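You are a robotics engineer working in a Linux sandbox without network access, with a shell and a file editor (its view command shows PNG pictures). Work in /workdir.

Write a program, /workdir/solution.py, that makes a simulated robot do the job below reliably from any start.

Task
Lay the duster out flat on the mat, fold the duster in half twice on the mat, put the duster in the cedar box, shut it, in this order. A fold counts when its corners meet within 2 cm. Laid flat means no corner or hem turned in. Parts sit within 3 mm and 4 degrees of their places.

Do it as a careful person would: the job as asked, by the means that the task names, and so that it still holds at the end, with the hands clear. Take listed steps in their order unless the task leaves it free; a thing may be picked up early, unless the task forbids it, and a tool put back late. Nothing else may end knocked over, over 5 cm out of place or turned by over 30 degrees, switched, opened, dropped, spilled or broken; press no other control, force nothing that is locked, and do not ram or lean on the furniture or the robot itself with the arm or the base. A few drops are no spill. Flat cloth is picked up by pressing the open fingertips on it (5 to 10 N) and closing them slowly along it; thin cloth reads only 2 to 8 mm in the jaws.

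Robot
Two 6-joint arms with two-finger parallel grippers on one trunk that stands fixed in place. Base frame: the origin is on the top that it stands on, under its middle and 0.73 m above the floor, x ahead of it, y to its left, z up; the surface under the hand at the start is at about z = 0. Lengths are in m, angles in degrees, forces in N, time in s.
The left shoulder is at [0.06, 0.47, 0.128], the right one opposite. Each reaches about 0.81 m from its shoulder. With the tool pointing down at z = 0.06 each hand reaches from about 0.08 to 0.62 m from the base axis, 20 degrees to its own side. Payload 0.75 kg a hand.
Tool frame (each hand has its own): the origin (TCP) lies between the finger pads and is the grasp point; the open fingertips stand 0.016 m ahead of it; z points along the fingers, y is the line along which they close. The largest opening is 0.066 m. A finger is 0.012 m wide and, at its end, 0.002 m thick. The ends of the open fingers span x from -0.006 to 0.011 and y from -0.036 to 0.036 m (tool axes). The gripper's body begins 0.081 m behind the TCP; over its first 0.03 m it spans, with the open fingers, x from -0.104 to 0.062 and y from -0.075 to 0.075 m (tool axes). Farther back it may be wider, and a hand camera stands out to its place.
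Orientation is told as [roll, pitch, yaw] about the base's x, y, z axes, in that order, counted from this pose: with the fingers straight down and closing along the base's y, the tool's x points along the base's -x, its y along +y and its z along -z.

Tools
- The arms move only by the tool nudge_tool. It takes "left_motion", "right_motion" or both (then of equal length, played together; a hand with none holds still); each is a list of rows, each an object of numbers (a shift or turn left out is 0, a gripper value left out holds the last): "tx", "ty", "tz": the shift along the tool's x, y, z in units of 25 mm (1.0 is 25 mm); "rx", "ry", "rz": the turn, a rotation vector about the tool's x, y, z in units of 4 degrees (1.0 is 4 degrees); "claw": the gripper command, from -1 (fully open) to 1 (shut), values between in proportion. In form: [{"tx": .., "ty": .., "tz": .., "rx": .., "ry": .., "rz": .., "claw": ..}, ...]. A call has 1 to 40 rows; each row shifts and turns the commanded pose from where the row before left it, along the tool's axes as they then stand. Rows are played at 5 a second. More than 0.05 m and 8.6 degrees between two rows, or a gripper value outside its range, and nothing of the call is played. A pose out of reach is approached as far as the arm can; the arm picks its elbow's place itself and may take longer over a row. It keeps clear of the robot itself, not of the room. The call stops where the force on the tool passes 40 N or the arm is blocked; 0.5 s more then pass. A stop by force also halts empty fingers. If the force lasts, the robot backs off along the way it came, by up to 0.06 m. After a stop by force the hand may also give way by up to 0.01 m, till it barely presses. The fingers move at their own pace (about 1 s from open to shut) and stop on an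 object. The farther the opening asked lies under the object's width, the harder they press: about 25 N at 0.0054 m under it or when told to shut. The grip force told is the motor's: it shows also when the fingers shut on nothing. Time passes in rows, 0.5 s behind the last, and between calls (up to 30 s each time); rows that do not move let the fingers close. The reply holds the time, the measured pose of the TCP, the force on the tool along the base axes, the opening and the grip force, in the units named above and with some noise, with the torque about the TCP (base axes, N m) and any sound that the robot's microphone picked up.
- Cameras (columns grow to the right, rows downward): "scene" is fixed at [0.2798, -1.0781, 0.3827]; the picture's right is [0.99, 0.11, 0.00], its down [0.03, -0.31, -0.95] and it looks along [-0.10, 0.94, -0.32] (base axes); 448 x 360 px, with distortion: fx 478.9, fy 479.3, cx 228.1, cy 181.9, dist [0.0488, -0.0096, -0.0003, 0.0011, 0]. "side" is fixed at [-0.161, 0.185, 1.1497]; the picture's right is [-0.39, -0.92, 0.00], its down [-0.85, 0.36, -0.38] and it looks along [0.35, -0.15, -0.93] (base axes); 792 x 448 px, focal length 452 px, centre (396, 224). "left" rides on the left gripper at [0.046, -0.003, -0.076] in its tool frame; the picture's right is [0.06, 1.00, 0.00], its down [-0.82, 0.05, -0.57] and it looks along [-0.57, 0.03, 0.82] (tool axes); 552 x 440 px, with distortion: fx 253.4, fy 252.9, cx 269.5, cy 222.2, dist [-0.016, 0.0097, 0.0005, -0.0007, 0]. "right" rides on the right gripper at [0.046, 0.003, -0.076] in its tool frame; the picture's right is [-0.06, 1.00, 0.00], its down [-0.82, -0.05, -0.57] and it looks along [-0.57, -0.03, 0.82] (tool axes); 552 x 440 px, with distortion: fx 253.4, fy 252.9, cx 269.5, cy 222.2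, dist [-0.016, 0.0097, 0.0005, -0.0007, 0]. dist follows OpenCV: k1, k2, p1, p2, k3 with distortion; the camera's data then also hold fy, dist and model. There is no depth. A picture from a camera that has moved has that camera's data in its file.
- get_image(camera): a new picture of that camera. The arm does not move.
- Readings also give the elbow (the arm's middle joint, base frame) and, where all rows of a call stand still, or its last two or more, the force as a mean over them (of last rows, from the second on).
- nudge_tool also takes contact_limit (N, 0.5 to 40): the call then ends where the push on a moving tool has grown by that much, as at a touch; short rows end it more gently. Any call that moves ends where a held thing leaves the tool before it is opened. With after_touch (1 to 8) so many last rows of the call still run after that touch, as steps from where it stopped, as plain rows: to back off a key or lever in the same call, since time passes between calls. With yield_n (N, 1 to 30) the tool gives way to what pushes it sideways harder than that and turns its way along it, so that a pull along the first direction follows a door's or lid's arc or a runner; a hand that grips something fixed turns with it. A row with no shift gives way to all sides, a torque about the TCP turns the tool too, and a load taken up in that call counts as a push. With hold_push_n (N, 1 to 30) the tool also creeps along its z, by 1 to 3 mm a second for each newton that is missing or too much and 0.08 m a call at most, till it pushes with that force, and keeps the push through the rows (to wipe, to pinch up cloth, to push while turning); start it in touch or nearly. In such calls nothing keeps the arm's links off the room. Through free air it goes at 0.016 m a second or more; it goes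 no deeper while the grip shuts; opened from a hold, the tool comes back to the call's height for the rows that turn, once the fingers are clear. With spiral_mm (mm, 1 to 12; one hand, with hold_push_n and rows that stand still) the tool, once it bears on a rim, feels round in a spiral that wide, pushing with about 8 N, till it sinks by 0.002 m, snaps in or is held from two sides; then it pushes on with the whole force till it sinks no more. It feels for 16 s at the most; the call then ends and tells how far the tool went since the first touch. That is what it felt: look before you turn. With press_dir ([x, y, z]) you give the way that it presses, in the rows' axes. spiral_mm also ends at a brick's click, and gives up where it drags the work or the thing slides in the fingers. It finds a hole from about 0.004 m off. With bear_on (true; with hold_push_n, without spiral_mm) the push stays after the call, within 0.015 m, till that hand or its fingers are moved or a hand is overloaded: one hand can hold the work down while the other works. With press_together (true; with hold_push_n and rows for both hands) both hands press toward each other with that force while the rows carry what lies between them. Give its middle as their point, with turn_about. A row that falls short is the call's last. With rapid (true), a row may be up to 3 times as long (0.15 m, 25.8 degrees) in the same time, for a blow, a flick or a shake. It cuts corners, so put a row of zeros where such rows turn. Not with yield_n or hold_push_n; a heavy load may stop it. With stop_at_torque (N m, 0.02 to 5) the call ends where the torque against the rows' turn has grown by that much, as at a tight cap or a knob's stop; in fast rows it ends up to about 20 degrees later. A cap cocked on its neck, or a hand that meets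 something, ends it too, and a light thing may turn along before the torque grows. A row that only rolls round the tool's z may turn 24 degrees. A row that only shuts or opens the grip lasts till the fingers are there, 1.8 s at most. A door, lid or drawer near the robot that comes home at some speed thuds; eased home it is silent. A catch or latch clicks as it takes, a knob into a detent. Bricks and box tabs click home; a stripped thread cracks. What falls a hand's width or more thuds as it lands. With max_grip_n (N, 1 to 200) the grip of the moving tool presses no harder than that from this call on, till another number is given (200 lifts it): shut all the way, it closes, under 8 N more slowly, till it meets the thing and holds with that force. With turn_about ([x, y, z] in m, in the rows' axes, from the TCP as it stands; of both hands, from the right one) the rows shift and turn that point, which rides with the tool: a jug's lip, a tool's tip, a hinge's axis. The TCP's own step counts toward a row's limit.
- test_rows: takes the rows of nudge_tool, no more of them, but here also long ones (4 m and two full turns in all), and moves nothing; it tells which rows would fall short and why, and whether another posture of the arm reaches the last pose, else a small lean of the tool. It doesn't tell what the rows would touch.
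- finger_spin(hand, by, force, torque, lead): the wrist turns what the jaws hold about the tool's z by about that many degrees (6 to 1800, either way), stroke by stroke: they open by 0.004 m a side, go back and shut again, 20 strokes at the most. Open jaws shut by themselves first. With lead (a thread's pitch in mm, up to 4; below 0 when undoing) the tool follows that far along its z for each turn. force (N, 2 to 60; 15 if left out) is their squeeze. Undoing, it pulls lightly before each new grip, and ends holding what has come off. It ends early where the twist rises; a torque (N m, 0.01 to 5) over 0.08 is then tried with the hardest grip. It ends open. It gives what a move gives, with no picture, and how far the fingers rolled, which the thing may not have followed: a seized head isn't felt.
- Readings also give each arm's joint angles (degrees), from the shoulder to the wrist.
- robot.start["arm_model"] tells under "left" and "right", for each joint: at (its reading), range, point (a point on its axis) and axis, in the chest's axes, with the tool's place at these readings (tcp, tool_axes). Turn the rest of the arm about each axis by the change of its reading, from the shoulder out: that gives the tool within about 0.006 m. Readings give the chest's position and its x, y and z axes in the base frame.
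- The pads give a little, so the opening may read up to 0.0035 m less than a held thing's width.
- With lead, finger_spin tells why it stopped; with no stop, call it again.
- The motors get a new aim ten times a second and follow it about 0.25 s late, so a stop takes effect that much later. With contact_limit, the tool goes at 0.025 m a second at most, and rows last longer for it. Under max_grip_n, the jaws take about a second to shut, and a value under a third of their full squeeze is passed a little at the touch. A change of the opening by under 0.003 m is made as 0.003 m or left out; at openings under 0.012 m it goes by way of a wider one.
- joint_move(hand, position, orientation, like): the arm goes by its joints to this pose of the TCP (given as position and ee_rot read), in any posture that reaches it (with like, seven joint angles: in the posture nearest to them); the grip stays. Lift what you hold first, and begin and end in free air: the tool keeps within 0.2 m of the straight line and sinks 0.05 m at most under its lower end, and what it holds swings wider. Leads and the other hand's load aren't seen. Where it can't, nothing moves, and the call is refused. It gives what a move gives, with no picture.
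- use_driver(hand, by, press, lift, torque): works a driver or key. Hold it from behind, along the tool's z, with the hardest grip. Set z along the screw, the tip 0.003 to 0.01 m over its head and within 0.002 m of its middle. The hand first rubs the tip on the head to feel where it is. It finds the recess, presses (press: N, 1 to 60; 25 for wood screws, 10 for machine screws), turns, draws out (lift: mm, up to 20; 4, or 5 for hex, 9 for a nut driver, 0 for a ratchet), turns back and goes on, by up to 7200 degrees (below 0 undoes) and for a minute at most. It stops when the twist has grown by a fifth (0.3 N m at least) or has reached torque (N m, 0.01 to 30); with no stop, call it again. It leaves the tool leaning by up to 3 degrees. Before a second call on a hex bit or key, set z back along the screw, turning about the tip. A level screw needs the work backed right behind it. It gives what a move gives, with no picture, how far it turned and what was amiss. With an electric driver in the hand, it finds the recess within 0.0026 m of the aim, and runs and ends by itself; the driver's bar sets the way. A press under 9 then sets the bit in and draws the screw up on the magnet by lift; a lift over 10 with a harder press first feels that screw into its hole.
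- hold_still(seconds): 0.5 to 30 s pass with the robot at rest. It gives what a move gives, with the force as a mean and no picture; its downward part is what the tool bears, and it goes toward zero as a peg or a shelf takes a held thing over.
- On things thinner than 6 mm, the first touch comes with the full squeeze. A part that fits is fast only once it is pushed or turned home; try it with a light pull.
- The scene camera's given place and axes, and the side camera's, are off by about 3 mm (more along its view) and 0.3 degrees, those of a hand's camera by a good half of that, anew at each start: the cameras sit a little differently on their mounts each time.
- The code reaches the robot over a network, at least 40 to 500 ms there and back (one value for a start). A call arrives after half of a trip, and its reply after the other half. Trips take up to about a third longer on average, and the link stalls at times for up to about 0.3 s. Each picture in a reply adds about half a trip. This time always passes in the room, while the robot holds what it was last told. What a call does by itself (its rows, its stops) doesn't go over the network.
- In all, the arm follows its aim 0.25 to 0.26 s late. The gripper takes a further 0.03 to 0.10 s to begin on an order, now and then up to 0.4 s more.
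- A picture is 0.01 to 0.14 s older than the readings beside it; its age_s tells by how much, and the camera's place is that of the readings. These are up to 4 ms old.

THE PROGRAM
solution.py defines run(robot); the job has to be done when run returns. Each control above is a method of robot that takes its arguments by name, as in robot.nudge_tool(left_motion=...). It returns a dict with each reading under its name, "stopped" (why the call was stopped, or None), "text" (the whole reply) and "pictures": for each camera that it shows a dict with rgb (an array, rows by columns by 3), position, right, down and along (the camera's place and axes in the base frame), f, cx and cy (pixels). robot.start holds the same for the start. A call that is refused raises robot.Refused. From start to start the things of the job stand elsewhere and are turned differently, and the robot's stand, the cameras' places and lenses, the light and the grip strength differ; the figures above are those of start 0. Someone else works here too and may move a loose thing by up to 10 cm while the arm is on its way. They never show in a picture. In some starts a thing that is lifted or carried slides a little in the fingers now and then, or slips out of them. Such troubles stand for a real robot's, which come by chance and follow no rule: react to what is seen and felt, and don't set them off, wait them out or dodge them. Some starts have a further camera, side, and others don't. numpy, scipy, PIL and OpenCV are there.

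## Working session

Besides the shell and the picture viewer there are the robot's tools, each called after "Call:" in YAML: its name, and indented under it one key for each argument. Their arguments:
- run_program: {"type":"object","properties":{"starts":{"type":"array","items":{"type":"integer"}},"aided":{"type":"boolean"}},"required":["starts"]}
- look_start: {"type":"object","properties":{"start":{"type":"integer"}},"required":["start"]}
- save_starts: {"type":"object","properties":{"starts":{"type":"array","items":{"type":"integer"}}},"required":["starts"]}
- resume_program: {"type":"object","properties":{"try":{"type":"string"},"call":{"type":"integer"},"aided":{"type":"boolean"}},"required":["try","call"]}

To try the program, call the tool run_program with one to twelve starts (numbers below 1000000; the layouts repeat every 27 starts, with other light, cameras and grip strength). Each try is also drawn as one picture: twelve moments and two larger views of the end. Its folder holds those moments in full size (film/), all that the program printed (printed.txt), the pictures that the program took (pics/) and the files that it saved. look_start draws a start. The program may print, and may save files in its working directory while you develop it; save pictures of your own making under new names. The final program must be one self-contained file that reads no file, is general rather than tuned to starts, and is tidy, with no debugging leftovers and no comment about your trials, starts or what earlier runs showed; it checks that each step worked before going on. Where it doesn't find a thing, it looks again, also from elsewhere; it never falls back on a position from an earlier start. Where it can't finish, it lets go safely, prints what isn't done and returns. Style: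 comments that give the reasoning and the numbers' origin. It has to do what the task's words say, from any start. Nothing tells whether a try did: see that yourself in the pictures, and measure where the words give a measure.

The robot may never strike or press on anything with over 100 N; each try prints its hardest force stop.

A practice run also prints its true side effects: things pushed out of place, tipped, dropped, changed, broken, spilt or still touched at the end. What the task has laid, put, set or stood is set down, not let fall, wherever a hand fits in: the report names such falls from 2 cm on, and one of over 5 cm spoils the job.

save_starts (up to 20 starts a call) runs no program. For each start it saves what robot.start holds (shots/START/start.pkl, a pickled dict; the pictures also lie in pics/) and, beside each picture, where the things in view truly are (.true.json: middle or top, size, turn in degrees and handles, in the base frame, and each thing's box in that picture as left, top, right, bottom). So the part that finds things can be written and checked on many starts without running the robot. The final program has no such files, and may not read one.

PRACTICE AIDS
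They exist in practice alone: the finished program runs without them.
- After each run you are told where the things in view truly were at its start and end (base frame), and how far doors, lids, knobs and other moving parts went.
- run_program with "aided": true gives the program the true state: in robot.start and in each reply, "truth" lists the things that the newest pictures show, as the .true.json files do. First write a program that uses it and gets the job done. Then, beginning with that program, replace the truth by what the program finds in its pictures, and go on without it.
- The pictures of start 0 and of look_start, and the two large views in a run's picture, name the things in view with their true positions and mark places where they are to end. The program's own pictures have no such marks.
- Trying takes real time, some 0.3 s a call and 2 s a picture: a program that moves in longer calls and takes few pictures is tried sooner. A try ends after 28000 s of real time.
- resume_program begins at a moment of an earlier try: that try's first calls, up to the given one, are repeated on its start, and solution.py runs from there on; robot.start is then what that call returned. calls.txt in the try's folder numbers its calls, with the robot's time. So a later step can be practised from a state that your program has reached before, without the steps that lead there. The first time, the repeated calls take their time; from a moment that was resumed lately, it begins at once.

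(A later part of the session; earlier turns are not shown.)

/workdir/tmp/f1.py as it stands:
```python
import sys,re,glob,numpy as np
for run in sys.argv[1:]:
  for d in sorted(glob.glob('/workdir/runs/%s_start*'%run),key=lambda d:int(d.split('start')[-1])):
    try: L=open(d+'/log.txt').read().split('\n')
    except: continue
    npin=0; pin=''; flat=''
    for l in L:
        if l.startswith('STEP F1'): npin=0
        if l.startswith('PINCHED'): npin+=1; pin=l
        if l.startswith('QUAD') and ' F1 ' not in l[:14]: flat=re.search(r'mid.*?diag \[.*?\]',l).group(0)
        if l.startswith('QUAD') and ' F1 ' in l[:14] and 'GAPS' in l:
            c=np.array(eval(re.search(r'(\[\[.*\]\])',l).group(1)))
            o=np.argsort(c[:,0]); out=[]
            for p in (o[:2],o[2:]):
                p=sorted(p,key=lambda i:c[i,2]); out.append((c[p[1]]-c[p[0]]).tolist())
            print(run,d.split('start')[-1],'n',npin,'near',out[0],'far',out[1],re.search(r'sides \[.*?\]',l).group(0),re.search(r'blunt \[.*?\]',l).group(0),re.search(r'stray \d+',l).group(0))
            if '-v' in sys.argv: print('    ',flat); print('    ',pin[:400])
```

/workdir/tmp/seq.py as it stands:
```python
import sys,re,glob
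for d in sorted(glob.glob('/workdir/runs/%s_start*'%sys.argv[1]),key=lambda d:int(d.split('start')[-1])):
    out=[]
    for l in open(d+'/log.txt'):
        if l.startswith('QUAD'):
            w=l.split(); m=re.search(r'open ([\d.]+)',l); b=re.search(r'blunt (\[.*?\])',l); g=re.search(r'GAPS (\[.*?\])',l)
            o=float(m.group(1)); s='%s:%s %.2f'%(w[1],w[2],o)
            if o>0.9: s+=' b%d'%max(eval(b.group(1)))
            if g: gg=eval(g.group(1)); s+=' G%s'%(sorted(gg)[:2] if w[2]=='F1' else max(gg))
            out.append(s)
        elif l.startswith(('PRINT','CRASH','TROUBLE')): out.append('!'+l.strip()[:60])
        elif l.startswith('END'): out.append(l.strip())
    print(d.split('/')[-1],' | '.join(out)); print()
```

```bash
cd /workdir && python3 tmp/seq.py 097; python3 tmp/f1.py 097; python3 tmp/f2.py 097; wc -l src/*
```

```text
097_start72 1:start 0.32 | 2:corner 0.48 | 3:ends 0.60 | 4:hem 0.92 b13 | 5:hem 0.98 b33 | 6:brush 0.96 b17 | 7:hem 1.02 b7 | 8:hem 1.01 b6 | 9:F1 0.52 G[3, 7] | 10:F2 0.52 G272 | 11:F2 0.52 G272 | 12:F2 0.51 G272 | !PRINT Gave up: the fold's corners do not meet.  Not done: fo | END t539 #267

097_start73 1:start 0.33 | 2:corner 0.48 | 3:ends 0.53 | 4:hem-m 0.57 | 5:hem 0.88 | 6:hem 0.73 | 7:hem 0.81 | 8:hem 0.85 | 9:hem 0.89 | 10:hem 0.90 | 11:hem 1.00 b21 | 12:brush 0.97 b23 | 13:hem 1.02 b22 | 14:brush 0.98 b19 | 15:flip 0.87 | 16:hem 1.01 b20 | 17:hem 1.00 b15 | !PRINT Gave up: the duster will not lie flat.  Not done: lay  | END t1015 #506

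097_start74 1:start 0.34 | 2:corner 0.50 | 3:ends 0.55 | 4:hem 1.02 b3 | 5:hem 1.02 b2 | 6:F1 0.53 G[6, 10] | 7:F2 0.27 G9 | 8:box 0.25 G21 | !PRINT Done: the duster is folded twice and lies in the shut  | END t448 #239

097_start75 1:start 0.40 | 2:corner 0.40 | 3:ends 0.47 | 4:hem 0.75 | 5:hem 1.00 b25 | 6:brush 0.95 b13 | 7:hem 1.02 b12 | 8:brush 0.99 b12 | 9:flip 0.88 | 10:hem-x 0.78 | 11:hem 0.98 b13 | 12:brush 0.99 b14 | 13:hem 1.03 b14 | 14:brush 1.02 b14 | 15:flip-m 0.97 b17 | 16:flip 0.86 | 17:hem 1.03 b10 | !PRINT Gave up: the duster will not lie flat.  Not done: lay  | END t797 #467

097_start76 1:start 0.32 | 2:corner 0.38 | 3:ends 0.49 | 4:corner 0.54 | 5:ends 0.56 | 6:hem 0.96 b27 | 7:hem 0.97 b8 | 8:hem 1.03 b7 | 9:hem 1.03 b6 | 10:F1 0.51 G[16, 27] | !PRINT Gave up: the fold's corners do not meet.  Not done: fo | END t506 #274

097_start77 1:start 0.37 | 2:corner 0.37 | 3:ends 0.65 | 4:hem 0.99 b17 | 5:hem 1.02 b6 | 6:slide 1.03 b6 | 7:slide 1.03 b5 | 8:F1 0.52 G[3, 8] | 9:F2 0.26 G14 | 10:box 0.24 G14 | !PRINT Done: the duster is folded twice and lies in the shut  | END t495 #316

097_start78 1:start 0.31 | 2:corner 0.51 | 3:ends 0.54 | 4:hem 1.03 b9 | 5:hem 1.03 b5 | 6:F1 0.53 G[7, 14] | 7:F2 0.49 G272 | !PRINT Gave up: the fold's corners do not meet.  Not done: fo | END t302 #182

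097_start79 1:start 0.33 | 2:corner 0.43 | 3:ends 0.55 | 4:hem 1.03 b5 | 5:hem 1.03 b4 | 6:F1 0.53 G[7, 9] | 7:F2 0.25 G19 | !PRINT Gave up: the fold's corners do not meet.  Not done: fo | END t324 #179

097_start80 1:start 0.36 | 2:corner 0.54 | 3:ends 0.59 | 4:hem 1.01 b5 | 5:hem 1.02 b5 | 6:F1 0.52 G[2, 7] | 7:F2 0.26 G16 | 8:box 0.26 G15 | 9:box 0.27 G20 | 10:box 0.23 G48 | !PRINT Gave up: the duster came unfolded in the box.  Not don | END t432 #264

097_start81 1:start 0.37 | 2:corner 0.53 | 3:ends 0.58 | 4:hem 1.03 b6 | 5:hem 1.03 b4 | 6:F1 0.52 G[8, 11] | 7:F2 0.27 G12 | 8:box 0.23 G15 | !PRINT Done: the duster is folded twice and lies in the shut  | END t441 #238

097_start82 1:start 0.30 | 2:corner 0.35 | 3:ends 0.43 | 4:hem 1.02 b4 | 5:hem 1.02 b5 | 6:F1 0.53 G[8, 9] | 7:F2 0.27 G20 | !PRINT Gave up: the box is not in sight.  Not done: put it in | END t404 #245

097_start83 1:start 0.38 | 2:corner 0.36 | 3:ends 0.55 | 4:hem-x 0.52 | 5:ends 0.57 | 6:hem 1.03 b7 | 7:hem 1.03 b6 | 8:F1 0.52 G[7, 7] | 9:F2 0.26 G29 | 10:box 0.26 G31 | !PRINT Done: the duster is folded twice and lies in the shut  | END t492 #307

097 72 n 1 near [2, -2, 1] far [6, 0, 3] sides [274, 134, 277, 136] blunt [4, 6, 9, 6] stray 7
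097 74 n 1 near [-6, -1, 2] far [-6, -6, 5] sides [273, 139, 277, 134] blunt [1, 5, 1, 4] stray 3
097 76 n 1 near [12, -10, 5] far [-14, -22, 1] sides [279, 134, 280, 133] blunt [8, 15, 11, 4] stray 13
097 77 n 1 near [-2, 2, 1] far [1, 8, 0] sides [265, 138, 277, 135] blunt [4, 2, 1, 3] stray 5
097 78 n 1 near [-7, -1, 2] far [-5, -12, 4] sides [278, 139, 276, 136] blunt [4, 6, 0, 1] stray 4
097 79 n 1 near [-6, -2, 2] far [-6, -7, 2] sides [275, 137, 274, 138] blunt [4, 7, 3, 4] stray 5
097 80 n 1 near [-1, -1, 2] far [-3, -6, 3] sides [269, 135, 273, 137] blunt [4, 2, 1, 2] stray 3
097 81 n 1 near [-8, -1, 1] far [7, 8, 0] sides [274, 135, 274, 136] blunt [2, 9, 3, 4] stray 6
097 82 n 1 near [-7, 0, 6] far [-5, -6, 3] sides [273, 139, 274, 137] blunt [3, 6, 1, 3] stray 4
097 83 n 1 near [-7, -2, 1] far [-5, -5, 1] sides [269, 137, 276, 133] blunt [2, 3, 1, 3] stray 3
    96 src/10_base.py
   286 src/20_arm.py
    85 src/30_view.py
   172 src/40_mat.py
   172 src/50_cloth.py
   123 src/55_box.py
   176 src/58_scout.py
   308 src/60_hands.py
   128 src/70_flat.py
   219 src/75_fold.py
    60 src/80_lid.py
   280 src/90_job.py
  2105 totalTraceback (most recent call last):
  File "/workdir/tmp/f2.py", line 19, in <module>
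    print(run,d.split('start')[-1],'G',max(g),'shift',I(sh),'seen-true',I(tg+sh-m(cl,N)),'N moves',I(m(c,N)-m(cl,N)),'hold',I(m(cs,F)-tips[1,:2]),'F-seen',I(m(c,F)-tg-sh),'| F-N',I(m(c,F)-m(c,N)),'a',I(c1[N[1]]-c1[N[0]])[:2],I(c[N[1]]-c[N[0]]),'b',I(c1[F[1]]-c1[F[0]])[:2],I(cs[F[1]]-cs[F[0]])[:2],I(c[F[1]]-c[F[0]]))
                                                        ^^
NameError: name 'sh' is not defined
```

```bash
cd /workdir && cat src/90_job.py src/75_fold.py
```

```text
# ---------------------------------------------------------------- the job

MOST_LAYS = 60          # in all; a duster that behaves needs four or five
MOST_ROUNDS = 5         # of laying out, folding and stowing


class Job:
    STEPS = ("lay the duster out flat", "fold it once", "fold it again", "put it in the box", "shut the box")

    def __init__(self, robot):
        self.rig = Rig(robot)
        self.scout = Scout(self.rig)
        self.chance = np.random.default_rng(0)
        self.done = 0                       # how many of the steps hold
        self.lays = 0
        self.last_seen = self.box = None
        self.hem_laid = 0.0                 # the bearing of the hem that was laid last
        self.brushed = []                   # where corners have been brushed since the last lay

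    @property
    def place(self):
        """The flat duster's middle: as near as the mast allows, and wholly on the mat."""
        return self.scout.on_mat(0.06, -0.015)

    def lowest(self, place):
        return LID_ON_BOX + 0.016 if self.scout.wooden(place) else 0.015

    def let_go(self):
        let_go(self.rig, self.rig.arms, self.lowest)

    def look(self, radius=0.19, height=0.003):
        outline = self.scout.duster(self.last_seen, radius, height)
        self.last_seen = outline.middle
        return outline

    def find_box(self):
        self.box = self.scout.find("box", box_in, [] if self.box is None else [self.box[0]])

    def within_box(self, places):
        """How far these places lie inside the box's walls."""
        middle, yaw = self.box
        return BOX_INNER / 2 - np.abs((places - middle) @ spin("z", yaw)[:2, :2]).max(-1)

    def shift_onto_mat(self, quad):
        """The shift that puts all corners 6 mm inside the mat's edge; zero if they are on it."""
        corners, room = self.scout.from_mat(quad.corners), MAT_SIZE / 2
        if np.abs(corners).max() < room - 0.002:
            return vec(0, 0)
        shift = np.minimum(room - 0.008 - corners.max(0), 0) + np.maximum(0.008 - room - corners.min(0), 0)
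        return self.scout.calibration.mat[:2, :2] @ shift

    # ------------------------------------------------------------ laying out

    def fetches(self, outline):
        """Plans that bring the cloth back to the mat from the box or from its board."""
        self.find_box()
        places, depth = outline.chart.places[outline.mask], outline.depth[outline.mask]
        # The open fingers need 35 mm to the walls, on either side of them.
        free = np.abs(self.within_box(places) + 0.004) > 0.04
        spot = places[np.argmax(np.minimum(depth, 0.03) + 0.03 * free)]
        floor = BOX_FLOOR if self.scout.wooden(spot) else 0.0
        for turn in (0, 90):
            yield from one_handed(self.rig.left, spot, heading(self.box[1] + turn), self.place, floor)

    def ways_to_spread(self, outline, history):
        """The next moves, best first, as (kind, plans).

        Hung by a corner, the heap shows the corner across from it.  Hung by those two, it shows a
        whole hem.  Hung by a hem, it opens; each further hem takes out what the last one left.
        """
        rig, lays = self.rig, [None] + [kind for kind in history if kind not in ("missed", "slide", "brush")]
        last, place = lays[-1], self.place + vec(0, self.chance.uniform(-0.005, 0.005))
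        stuck = lays[-3:] == ["hem"] * 3 and outline.openness < 0.8
        deep = last == "hem" and outline.openness < 0.62
        # A corner that neither brushing nor a further lay has opened is curled under the cloth.
        flip = [kind for kind, _ in itertools.groupby(history) if kind != "missed"][-3:] == ["brush", "hem", "brush"]
        if (last in ("ends", "hem") or outline.openness > 0.7) and not stuck:
            hems = []
            for doubt, first, end in outline.hems():
                way = bearing(outline.rim[end] - outline.rim[first])
                if last == "ends":
                    # That lay leaves a triangle: its far side is a bend, its left side a single hem.
                    doubt += 9 * (abs(wrap(way - 90)) < 20) - 3 * (abs(wrap(way + 135)) < 30)
                elif last in ("hem", "flip") and outline.openness < 0.95:
                    # The hem that was just laid keeps what its pinches have caught.
                    doubt += 1.5 * (abs(wrap(way - self.hem_laid)) < 45)
                # A lay toward the robot is the longer one, and drags the cloth smooth.  A flip leaves
                # the held hem turned in, so it goes outward for such a lay to follow.
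                for outward, facing, cost in ((flip, -90, 0), (not flip, 90, 2)):
                    if doubt < 4.5 and abs(wrap(way - facing)) < MOST_TURN:
                        hems.append((doubt + cost, first, end, outward))
            for doubt, first, end, outward in sorted(hems):
                # With the best hem out of reach, the cloth goes where both hands reach all of it.
                goal = place + (doubt > min(hems)[0] + 0.7 and not outward) * vec(0.05, 0.065)
                yield "flip" if flip else "hem", lays_by_a_hem(rig, outline, goal, first, end, outward, flip, deep)
        # Pinched across its weave, cloth may shear instead of rising, so a miss is not repeated as it was.
        skew = 35 * (history[-1:] == ["missed"])
        if last == "corner" or (last != "ends" and outline.openness > 0.45):
            yield "ends", lays_by_both_ends(rig, outline, place, skew)
        yield "corner", lays_by_a_corner(rig, outline, place, skew)

    def ways_to_finish(self, quad, history):
        """The moves for a cloth that lies open, but with ripples, a curled corner or over the mat's edge."""
        if quad.is_rippled() and history[-3:] != ["slide"] * 3:
            # Once it slides, it springs back into shape; if it lies in its place, it is slid away and back.
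            shift = self.shift_onto_mat(quad)
            yield "slide", slides(self.rig, quad, shift if norm(shift) > 0.02 * (not quad.is_flat()) else vec(0.03, 0))
        for index in np.argsort(-quad.blunt):
            corner = quad.corners[index]
            if quad.is_open() and quad.blunt[index] > 0.008 and all(norm(corner - done) > 0.05 for done in self.brushed):
                self.brushed.append(corner)
                yield "brush", brushes(self.rig, quad, index)

    def next_move(self, quad, history):
        outline = quad.outline
        self.scout.rest()
        if self.scout.wooden(outline.chart.places[outline.mask]).mean() < 0.5:
            moves = itertools.chain(self.ways_to_finish(quad, history), self.ways_to_spread(outline, history))
            if history[-2:] == ["missed"] * 2:
                moves = [("corner", lays_from_anywhere(self.rig, outline, self.place, self.chance))]
            for kind, makers in moves:
                plan = first_feasible(self.rig, makers, self.scout.wooden)
                if plan:
                    return kind, plan
        plan = first_feasible(self.rig, self.fetches(outline))
        if plan is None:
            raise Trouble("no hand can take hold of the duster where it lies")
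        return "fetch", plan

    def make_move(self, kind, plan):
        """Tells what became of the move: its kind, 'missed' or 'lost'."""
        if kind in ("slide", "brush"):
            plan.carry(self.rig)
            return kind
        if not plan.take(self.rig):
            return "missed"
        self.last_seen, self.brushed = self.place, []
        # A hem is laid briskly, so that the far corners keep trailing.
        if not plan.carry(self.rig, 0.4 if kind in ("hem", "flip") else 0.22):
            return "lost"
        if kind in ("hem", "flip"):
            self.hem_laid = 90 * np.sign(plan.end[0] - plan.start[0])
            smooth_and_let_go(self.rig, plan.turned, plan.bite)
        return kind

    def lay_out(self):
        history = []
        while True:
            quad = Quad(self.look())
            if quad.is_flat() and not self.shift_onto_mat(quad).any():
                quad = self.scout.inspect(quad)
                if quad.is_flat() and not self.shift_onto_mat(quad).any():
                    return quad
            if self.lays == MOST_LAYS:
                raise Trouble("the duster will not lie flat")
            self.lays += 1
            move = self.next_move(quad, history)
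            try:
                history.append(self.make_move(*move))
            except Trouble:
                history.append("missed")
            self.let_go()

    # ------------------------------------------------------------ folding and stowing

    def attempt(self, plan):
        """True if the hands got hold of the cloth and kept it to the end."""
        try:
            return plan.take(self.rig) and plan.carry(self.rig)
        except Trouble:
            return False

    def fold(self, quad, folds, before, after):
        """Folds a cloth that measures 'before' into one that measures 'after'."""
        for _ in range(3):
            self.scout.rest()
            plan = first_feasible(self.rig, folds(self.rig, quad, self.place), self.scout.wooden)
            if plan is None:
                raise Trouble("the hands cannot fold the duster where it lies")
            if self.attempt(plan):
                self.last_seen = self.place + vec(-0.03 * (after == PACKET), 0.035)
            self.let_go()
            quad = Quad(self.look(0.17, 0.005))
            if quad.is_folded(*after) and norm(self.shift_onto_mat(quad)) < 0.02:
                return quad
            if not quad.is_folded(*before):
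                break
        raise Trouble("the fold's corners do not meet")

    def stow(self, packet):
        for _ in range(3):
            self.find_box()
            self.scout.rest()
            plan = first_feasible(self.rig, stows(self.rig, packet, self.box))
            if plan is None:
                raise Trouble("the hands cannot take the folded duster where it lies")
            if self.attempt(plan):
                return self.check_stowed()
            self.let_go()
            packet = Quad(self.look(0.12, 0.005))
            if not packet.is_folded(*PACKET) or self.scout.wooden(packet.middle):
                break
        raise Trouble("the folded duster was not carried to the box")

    def check_stowed(self):
        self.find_box()
        self.last_seen = self.box[0]
        outline = Outline(self.box[0], BOX_FLOOR + 0.006, self.scout.wooden)
        outline.add(self.rig.left.view)
        if outline.mask is None or self.within_box(outline.close().rim).min() < -0.004:
            raise Trouble("the duster is not wholly in the box")
        if not Quad(outline).is_folded(*PACKET, arched=True):
            raise Trouble("the duster came unfolded in the box")

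    def fold_into_box(self):
        """A step that fails has spoiled the ones before it, so they are done again."""
        for rounds_left in reversed(range(MOST_ROUNDS)):
            try:
                self.done = 0
                quad = self.lay_out()
                self.done = 1
                quad = self.fold(quad, first_folds, SQUARE, STRIP)
                self.done = 2
                quad = self.fold(quad, second_folds, STRIP, PACKET)
                self.done = 3
                self.stow(quad)
                self.done = 4
                return
            except Trouble as trouble:
                if not rounds_left or self.lays == MOST_LAYS:
                    raise
                print(f"Starting over: {trouble}.")
                self.let_go()

    # ------------------------------------------------------------ shutting

    def lid_seen(self, view):
        """The lid's middle, its yaw, and the height of its upper face: on the board or on the box."""
        for height in (LID_ON_BOARD, LID_ON_BOX):
            found = lid_in(view, height)
            if found and abs(found[2]) < 0.02:
                return found[0], found[1], height + found[2]
        return None

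    def shut(self):
        guesses = []
        for _ in range(6):
            middle, yaw, height = self.scout.find("lid", self.lid_seen, guesses)
            on_box = height > (LID_ON_BOARD + LID_ON_BOX) / 2
            # A lid whose plug has not entered stands 3 mm or more too high.
            if on_box and height < LID_ON_BOX + 0.002 and norm(middle - self.box[0]) < 0.006:
                self.done = 5
                return
            level = max(height, LID_ON_BOX) if on_box else LID_ON_BOARD
            plan = first_feasible(self.rig, (lambda: Shut(self.rig.left, (middle, yaw), level, self.box, hand_yaw)
                                             for hand_yaw in (-45, -70, -20, 0, -90)))
            if plan is None:
                raise Trouble("the hand cannot take the lid where it lies")
            plan.carry(self.rig)
            guesses = [self.box[0], middle]
        raise Trouble("the lid does not go home")

    def withdraw(self):
        self.let_go()
        self.scout.rest()


def run(robot):
    job = Job(robot)
    try:
        job.scout.calibrate()
        job.fold_into_box()
        job.shut()
        print("Done: the duster is folded twice and lies in the shut box.")
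    except Trouble as trouble:
        print(f"Gave up: {trouble}.  Not done: {'; '.join(Job.STEPS[job.done:])}.")
    try:
        job.withdraw()
    except Trouble as trouble:
        print(f"The hands could not be drawn back: {trouble}.")
# ---------------------------------------------------------------- plans for folding and stowing

def first_folds(rig, flat, place):
    """Pinched up by the middles of its side hems, the cloth hangs in two equal halves: that is the fold.

    The hands then turn a quarter and lay it over to the left.  They lean outward just enough to
    pinch at the same time: one pinch alone would pull the cloth askew.
    """
    right, left = flat.at(0.5, 0), flat.at(0.5, 1)
    along = unit(left - right)
    spots = left - 0.022 * along, right + 0.022 * along
    for end_y, way, crease, lean in itertools.product((0.095, 0.075, 0.055), (0.18, 0.16), (180, 0), (10, 13)):
        # The lower half goes round the outside of the bend, so it is given 7 mm more than the upper one.
        grips = {arm: Grip(spot + 0.0035 * heading(crease), attitude(bearing(along) + 90 + 90 * side_of(arm), lean))
                 for arm, spot in zip(rig.arms, spots)}
        end = place + vec(-0.004, end_y)
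        if hands_gap(*(grip.pose(0.005) for grip in grips.values())) >= HANDS_APART:
            # The cloth is let down till its corners touch before it moves on.  They are then dragged
            # over the mat for 4 cm, which keeps the lower ones from being rolled under.
            yield lambda: Lay(grips, 0.044, 0.13, end - vec(0, way), end, wrap(crease - bearing(along)), drop=0.022)


class TurnOver:
    """A plan for the second fold: the strip's far end is turned over onto its near end.

    A pinch from above would leave the lower layer behind, and a finger pushed under the cloth would
    shift it.  So the left hand pinches the crease, which joins the layers, and lifts it until the far
    end stands on its hems like a ramp.  The right hand's jaws go round the ramp's foot.  The ramp is
    lowered onto one finger while the other rolls on top, and they take the corners by their faces.
    """

    BITE = 0.03
    # The holds, as distances from the far edge and from the strip's side.
    CREASE_HOLD, CORNER_HOLD = (0.04, 0.022), (0.03, 0.03)
    # The stiff crease holds the upper half back and to the right, and the beak draws the corners
    # along as it leaves.  So each hand goes this much farther toward the robot and to the left.
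    CREASE_LAG, CORNER_LAG = (0.0, 0.012), (0.009, 0.011)
    # The left fingertips on their way up: how far they have gone toward the hems, their height and tilt.
    RAMP = ((0.0, 0.015, 0), (0.005, 0.03, 25), (0.015, 0.055, 25), (0.03, 0.078, 20), (0.047, 0.1, 12))
    # The right hand's inner fingertip as the ramp comes down: its distances from where the far edge
    # and the hems lay, and its height; then the hand's heading, tilt and roll.
    ROLL = ((0.009, 0.056, 0.016, 170, 46, 10), (0.011, 0.043, 0.013, 164, 48, 35),
            (0.014, 0.032, 0.011, 157, 49, 62), (0.019, 0.026, 0.009, 150, 50, 90))

    def __init__(self, rig, strip, near_end, lean):
        left, right = rig.arms
        ahead = self.ahead = unit(strip.at(1, 0.5) - strip.at(0, 0.5))
        aside = self.aside = across(ahead)
        yaw = bearing(ahead)

        def tilted(tilt, turn, lean):
            return rotation(-vec(ahead, 0) * np.radians(tilt)) @ attitude(yaw + turn, lean)

        # The strip is first drawn ahead, so that the left hand ends clear of the mast.
        self.drag = ahead * max(0.01, near_end - strip.at(0, 1)[0])
        self.target = strip.at(0, 0) + self.drag
        self.starts, self.ends = {}, {}
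        for arm, side, (depth, inset), (back, over) in ((left, 1, self.CREASE_HOLD, self.CREASE_LAG),
                                                        (right, 0, self.CORNER_HOLD, self.CORNER_LAG)):
            inward = -side_of(arm) * inset * aside
            self.starts[arm] = strip.at(1, side) - depth * ahead + inward
            self.ends[arm] = strip.at(0, side) + self.drag + (depth - back) * ahead + inward + over * aside
        # The inner finger stays put, while the outer one pushes the crease up against it.
        self.grips = {left: Grip(self.starts[left] + aside * self.BITE / 2, attitude(yaw, lean), -aside)}
        self.lift = [tip_pose(vec(self.starts[left] - way * aside, height), tilted(tilt, 0, lean))
                     for way, height, tilt in self.RAMP]
        roll = [skimming(strip.at(1, 0) - depth * ahead + inset * aside, beak(heading(yaw + turn), tilt, -roll),
                         FULL_OPENING, height) for depth, inset, height, turn, tilt, roll in self.ROLL]
        self.before = shifted(roll[0], vec(0.04 * ahead, 0.002))
        self.lowering = [dict(zip(rig.arms, poses)) for poses in zip(self.lift[::-1], roll)]
        # Each hand's axes at the turn's start, top and end.  Both keep their wrists outward.
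        self.axes = {left: (tilted(25, 0, lean), tilted(0, -90, 44), tilted(35, -180, 20)),
                     right: (roll[-1][:3, :3], tilted(0, 90, 38), beak(heading(yaw + 30), 45, 90))}
        self.heights = {left: (0.03, 0.02), right: (0.02, 0.012)}

    def arc(self, shares, shift=0.0):
        """Stages of the turn.  It is flatter than a half circle, so the cloth never pulls taut."""
        stages = []
        for share in shares:
            stages.append({})
            for arm, axes in self.axes.items():
                start, end = self.starts[arm] + self.drag, self.ends[arm] + shift
                half = int(share > 0.5)
                R = between(pose_of(0, axes[half]), pose_of(0, axes[half + 1]), 2 * share - half)[:3, :3]
                height = np.interp(share, (0, 1), self.heights[arm]) + 0.33 * norm(end - start) * np.sin(np.pi * share)
                stages[-1][arm] = tip_pose(vec(start + (end - start) * (1 - np.cos(np.pi * share)) / 2, height), R)
        return stages

    def reach_in(self, rig):
        return rig.route({rig.right: shifted(self.before, vec(-0.02 * self.aside, 0.05))}) + [{rig.right: self.before}]

    def stages(self, rig):
        lift = [{rig.left: pose} for pose in self.lift]
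        return (approach(rig, hover(self.grips)) + lift[:1] + self.reach_in(rig) + lift[1:] + self.lowering
                + self.arc(np.linspace(0, 1, 9)))

    def take(self, rig):
        left, right = rig.arms
        if (not pinch(rig, self.grips, self.BITE) or rig.move({left: self.lift[0]}, speed=0.06)
                or rig.follow(self.reach_in(rig), speed=0.2) or rig.move({left: self.lift[1:]}, speed=0.08)):
            return False
        rig.settle({left: self.lift[-1], right: self.before}, within=0.002, tries=2)
        # Each aim stays ahead of its hand by what friction and weight hold the hand back.
        leads = {arm: arm.aim @ inverse(arm.pose) for arm in rig.arms}
        for stages in (self.lowering[:1], self.lowering[1:]):
            if rig.follow([{arm: leads[arm] @ pose for arm, pose in stage.items()} for stage in stages], speed=0.06):
                return False
        rig.settle(self.lowering[-1], within=0.003, tries=1)
        # Two flat layers read 2.4 mm, and one reads half of that.
        if shut_beak(rig, right) and holding([left]) and right.width > 0.0017:
            return True
        draw_out(rig, [right])
        return False

    def corner_shift(self, view, expected):
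        """How far the near corner lies from its planned place: the stiff crease pushes it about."""
        chart = Chart(self.target, 0.14, 0.001)
        cloth = chart.draw(view, (hues(view)[0] > ORANGE) & (view.rgb[..., 0] > 0.4 * view.arm.grey[0]), 0.002) > 0.5
        places = chart.places[grow(shrink(cloth, 1), 1)] - self.target
        if len(places):
            shift = places[np.argmin(places @ (self.ahead + self.aside))]
            if norm(shift) < 0.06:
                return shift
        return expected

    def carry(self, rig):
        """True if the cloth stayed in both hands until it lay."""
        if rig.follow(self.arc(np.linspace(0, 0.87, 8)), speed=0.1) or not holding(rig.arms):
            return False
        # Following the near corner pushes it a little farther, so it is looked at twice.
        shift = self.corner_shift(rig.look(rig.right), vec(0, 0))
        rig.follow(self.arc([0.87], shift), speed=0.06)
        last, = self.arc([1.0], self.corner_shift(rig.look(rig.right), shift))
        rig.move(last, speed=0.06)
        rig.settle(last, tries=2)
        draw_out(rig, rig.arms)
        return True


def second_folds(rig, strip, place):
    for near_end, lean in itertools.product((-0.105, -0.09), (30, 36)):
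        yield lambda: TurnOver(rig, strip, place[0] + near_end, lean)


class Stow:
    """A plan: the left hand takes the packet well inside its left side and lays it into the box.

    Held on a crease, the layers would fan out as they hang; held far from both creases, they cannot.
    But cloth does not slide up a finger.  So the right hand first nips the closed corner, which stands
    off the mat, and lifts it: the left hand's finger then gets under that side without touching it.
    """

    OPENING, LIFT = 0.04, 0.055             # of the right hand
    # The fingertips' way down, as (distance past the box's middle, height).  The packet hangs 0.09 m
    # below them: its low end brushes over the rim, and so trails when it lands.
    WAY_IN = ((-0.12, 0.19), (-0.12, 0.16), (-0.08, 0.135), (-0.045, 0.105), (-0.015, 0.072), (0.005, 0.047),
              (0.02, 0.035))
    OFF_MIDDLE = 0.013                      # how much nearer than the side's middle the left hand holds

    def __init__(self, rig, packet, box, skew):
        left, right = rig.arms
        ahead, out = unit(packet.at(1, 0.5) - packet.at(0, 0.5)), unit(packet.at(1, 1) - packet.middle)
        aside, yaw = across(ahead), bearing(ahead)
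        reach = packet.outline.rim @ out
        corner = packet.outline.rim[reach > reach.max() - 0.015].mean(0)
        corner = corner + out * (reach.max() - corner @ out)
        self.nip, self.R = [corner + 0.012 * out, corner - 0.018 * out], beak(heading(yaw + 180 - skew), 45, -90)
        self.before = {right: skimming(self.nip[0], self.R, self.OPENING, 0.012)}
        # As it lifts, the right hand swings its wrist out of the left one's way.
        self.lift = tip_pose(vec(self.nip[1] - 0.006 * out, self.LIFT), beak(heading(yaw + 165 - skew), 68, -90))
        edge, R = packet.at(0.5, 1) - 0.012 * out, beak(-aside, 45, 90)
        self.entry, *self.run = [skimming(edge + way * aside, R, FULL_OPENING, height)
                                 for way, height in ((0.022, 0.012), (0.022, 0.006), (-0.025, 0.006))]
        inward = heading(yaw + 90 + wrap(box[1] - yaw, 90))
        held, middle = tip_of(self.run[-1])[:2], box[0] + self.OFF_MIDDLE * across(inward)
        way_in = [tip_pose(vec(middle + way * inward, height), beak(-inward, 35, 90)) for way, height in self.WAY_IN]
        self.way = [tip_pose(vec(held - 0.005 * aside, 0.06), R), tip_pose(vec(held - 0.03 * aside, 0.13), R),
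                    tip_pose(vec((held + tip_of(way_in[0])[:2]) / 2, 0.185), R)] + way_in

    def stages(self, rig):
        left, right = rig.arms
        return (approach(rig, self.before) + [{right: self.lift}] + approach(rig, {left: self.entry})
                + [{left: self.run[-1]}, {right: shifted(self.lift, -0.05 * self.lift[:3, 2])}]
                + [{left: pose} for pose in self.way])

    def take(self, rig):
        left, right = rig.arms
        come_to(rig, self.before, self.OPENING)
        # Lower than 3 mm the fingertip sticks on the mat; the packet's corner is 10 mm high and more.
        if (scoop(rig, right, *(skimming(place, self.R, self.OPENING, 0.004) for place in self.nip))
                and not rig.move({right: self.lift}, speed=0.06) and holding([right])):
            rig.settle({right: self.lift}, tries=1)
            come_to(rig, {left: self.entry}, FULL_OPENING)
            lead = left.aim[:3, 3] - left.pose[:3, 3]
            if not rig.move({left: [shifted(pose, lead) for pose in self.run]}, speed=0.04):
                for _ in range(3):
                    if not rig.play({left: [(None, now) for now in vec(np.linspace(left.width, 0, 8)[1:], 0, 0)]}):
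                        break
            if not holding([left]):
                draw_out(rig, [left])
        draw_out(rig, [right])
        return holding([left]) and left.width < 0.012

    def carry(self, rig):
        """True if the packet stayed in the hand until it lay in the box."""
        arm = rig.left
        rig.travel({rig.right: resting_pose(rig.right)})
        if rig.move({arm: self.way}, speed=0.1) or not holding([arm]):
            return False
        pose = arm.aim
        upward = pose[:3, 1] * np.sign(pose[2, 1])
        rig.play({arm: [(shifted(pose, upward * opening / 2), opening) for opening in (0.007, 0.014, 0.02, 0.02)]})
        rig.move({arm: [shifted(arm.aim, -pose[:3, 2] * way) for way in (0.03, 0.1)]}, speed=0.07)
        return True


def stows(rig, packet, box):
    for skew in (15, 25, 35):
        yield lambda: Stow(rig, packet, box, skew)
```

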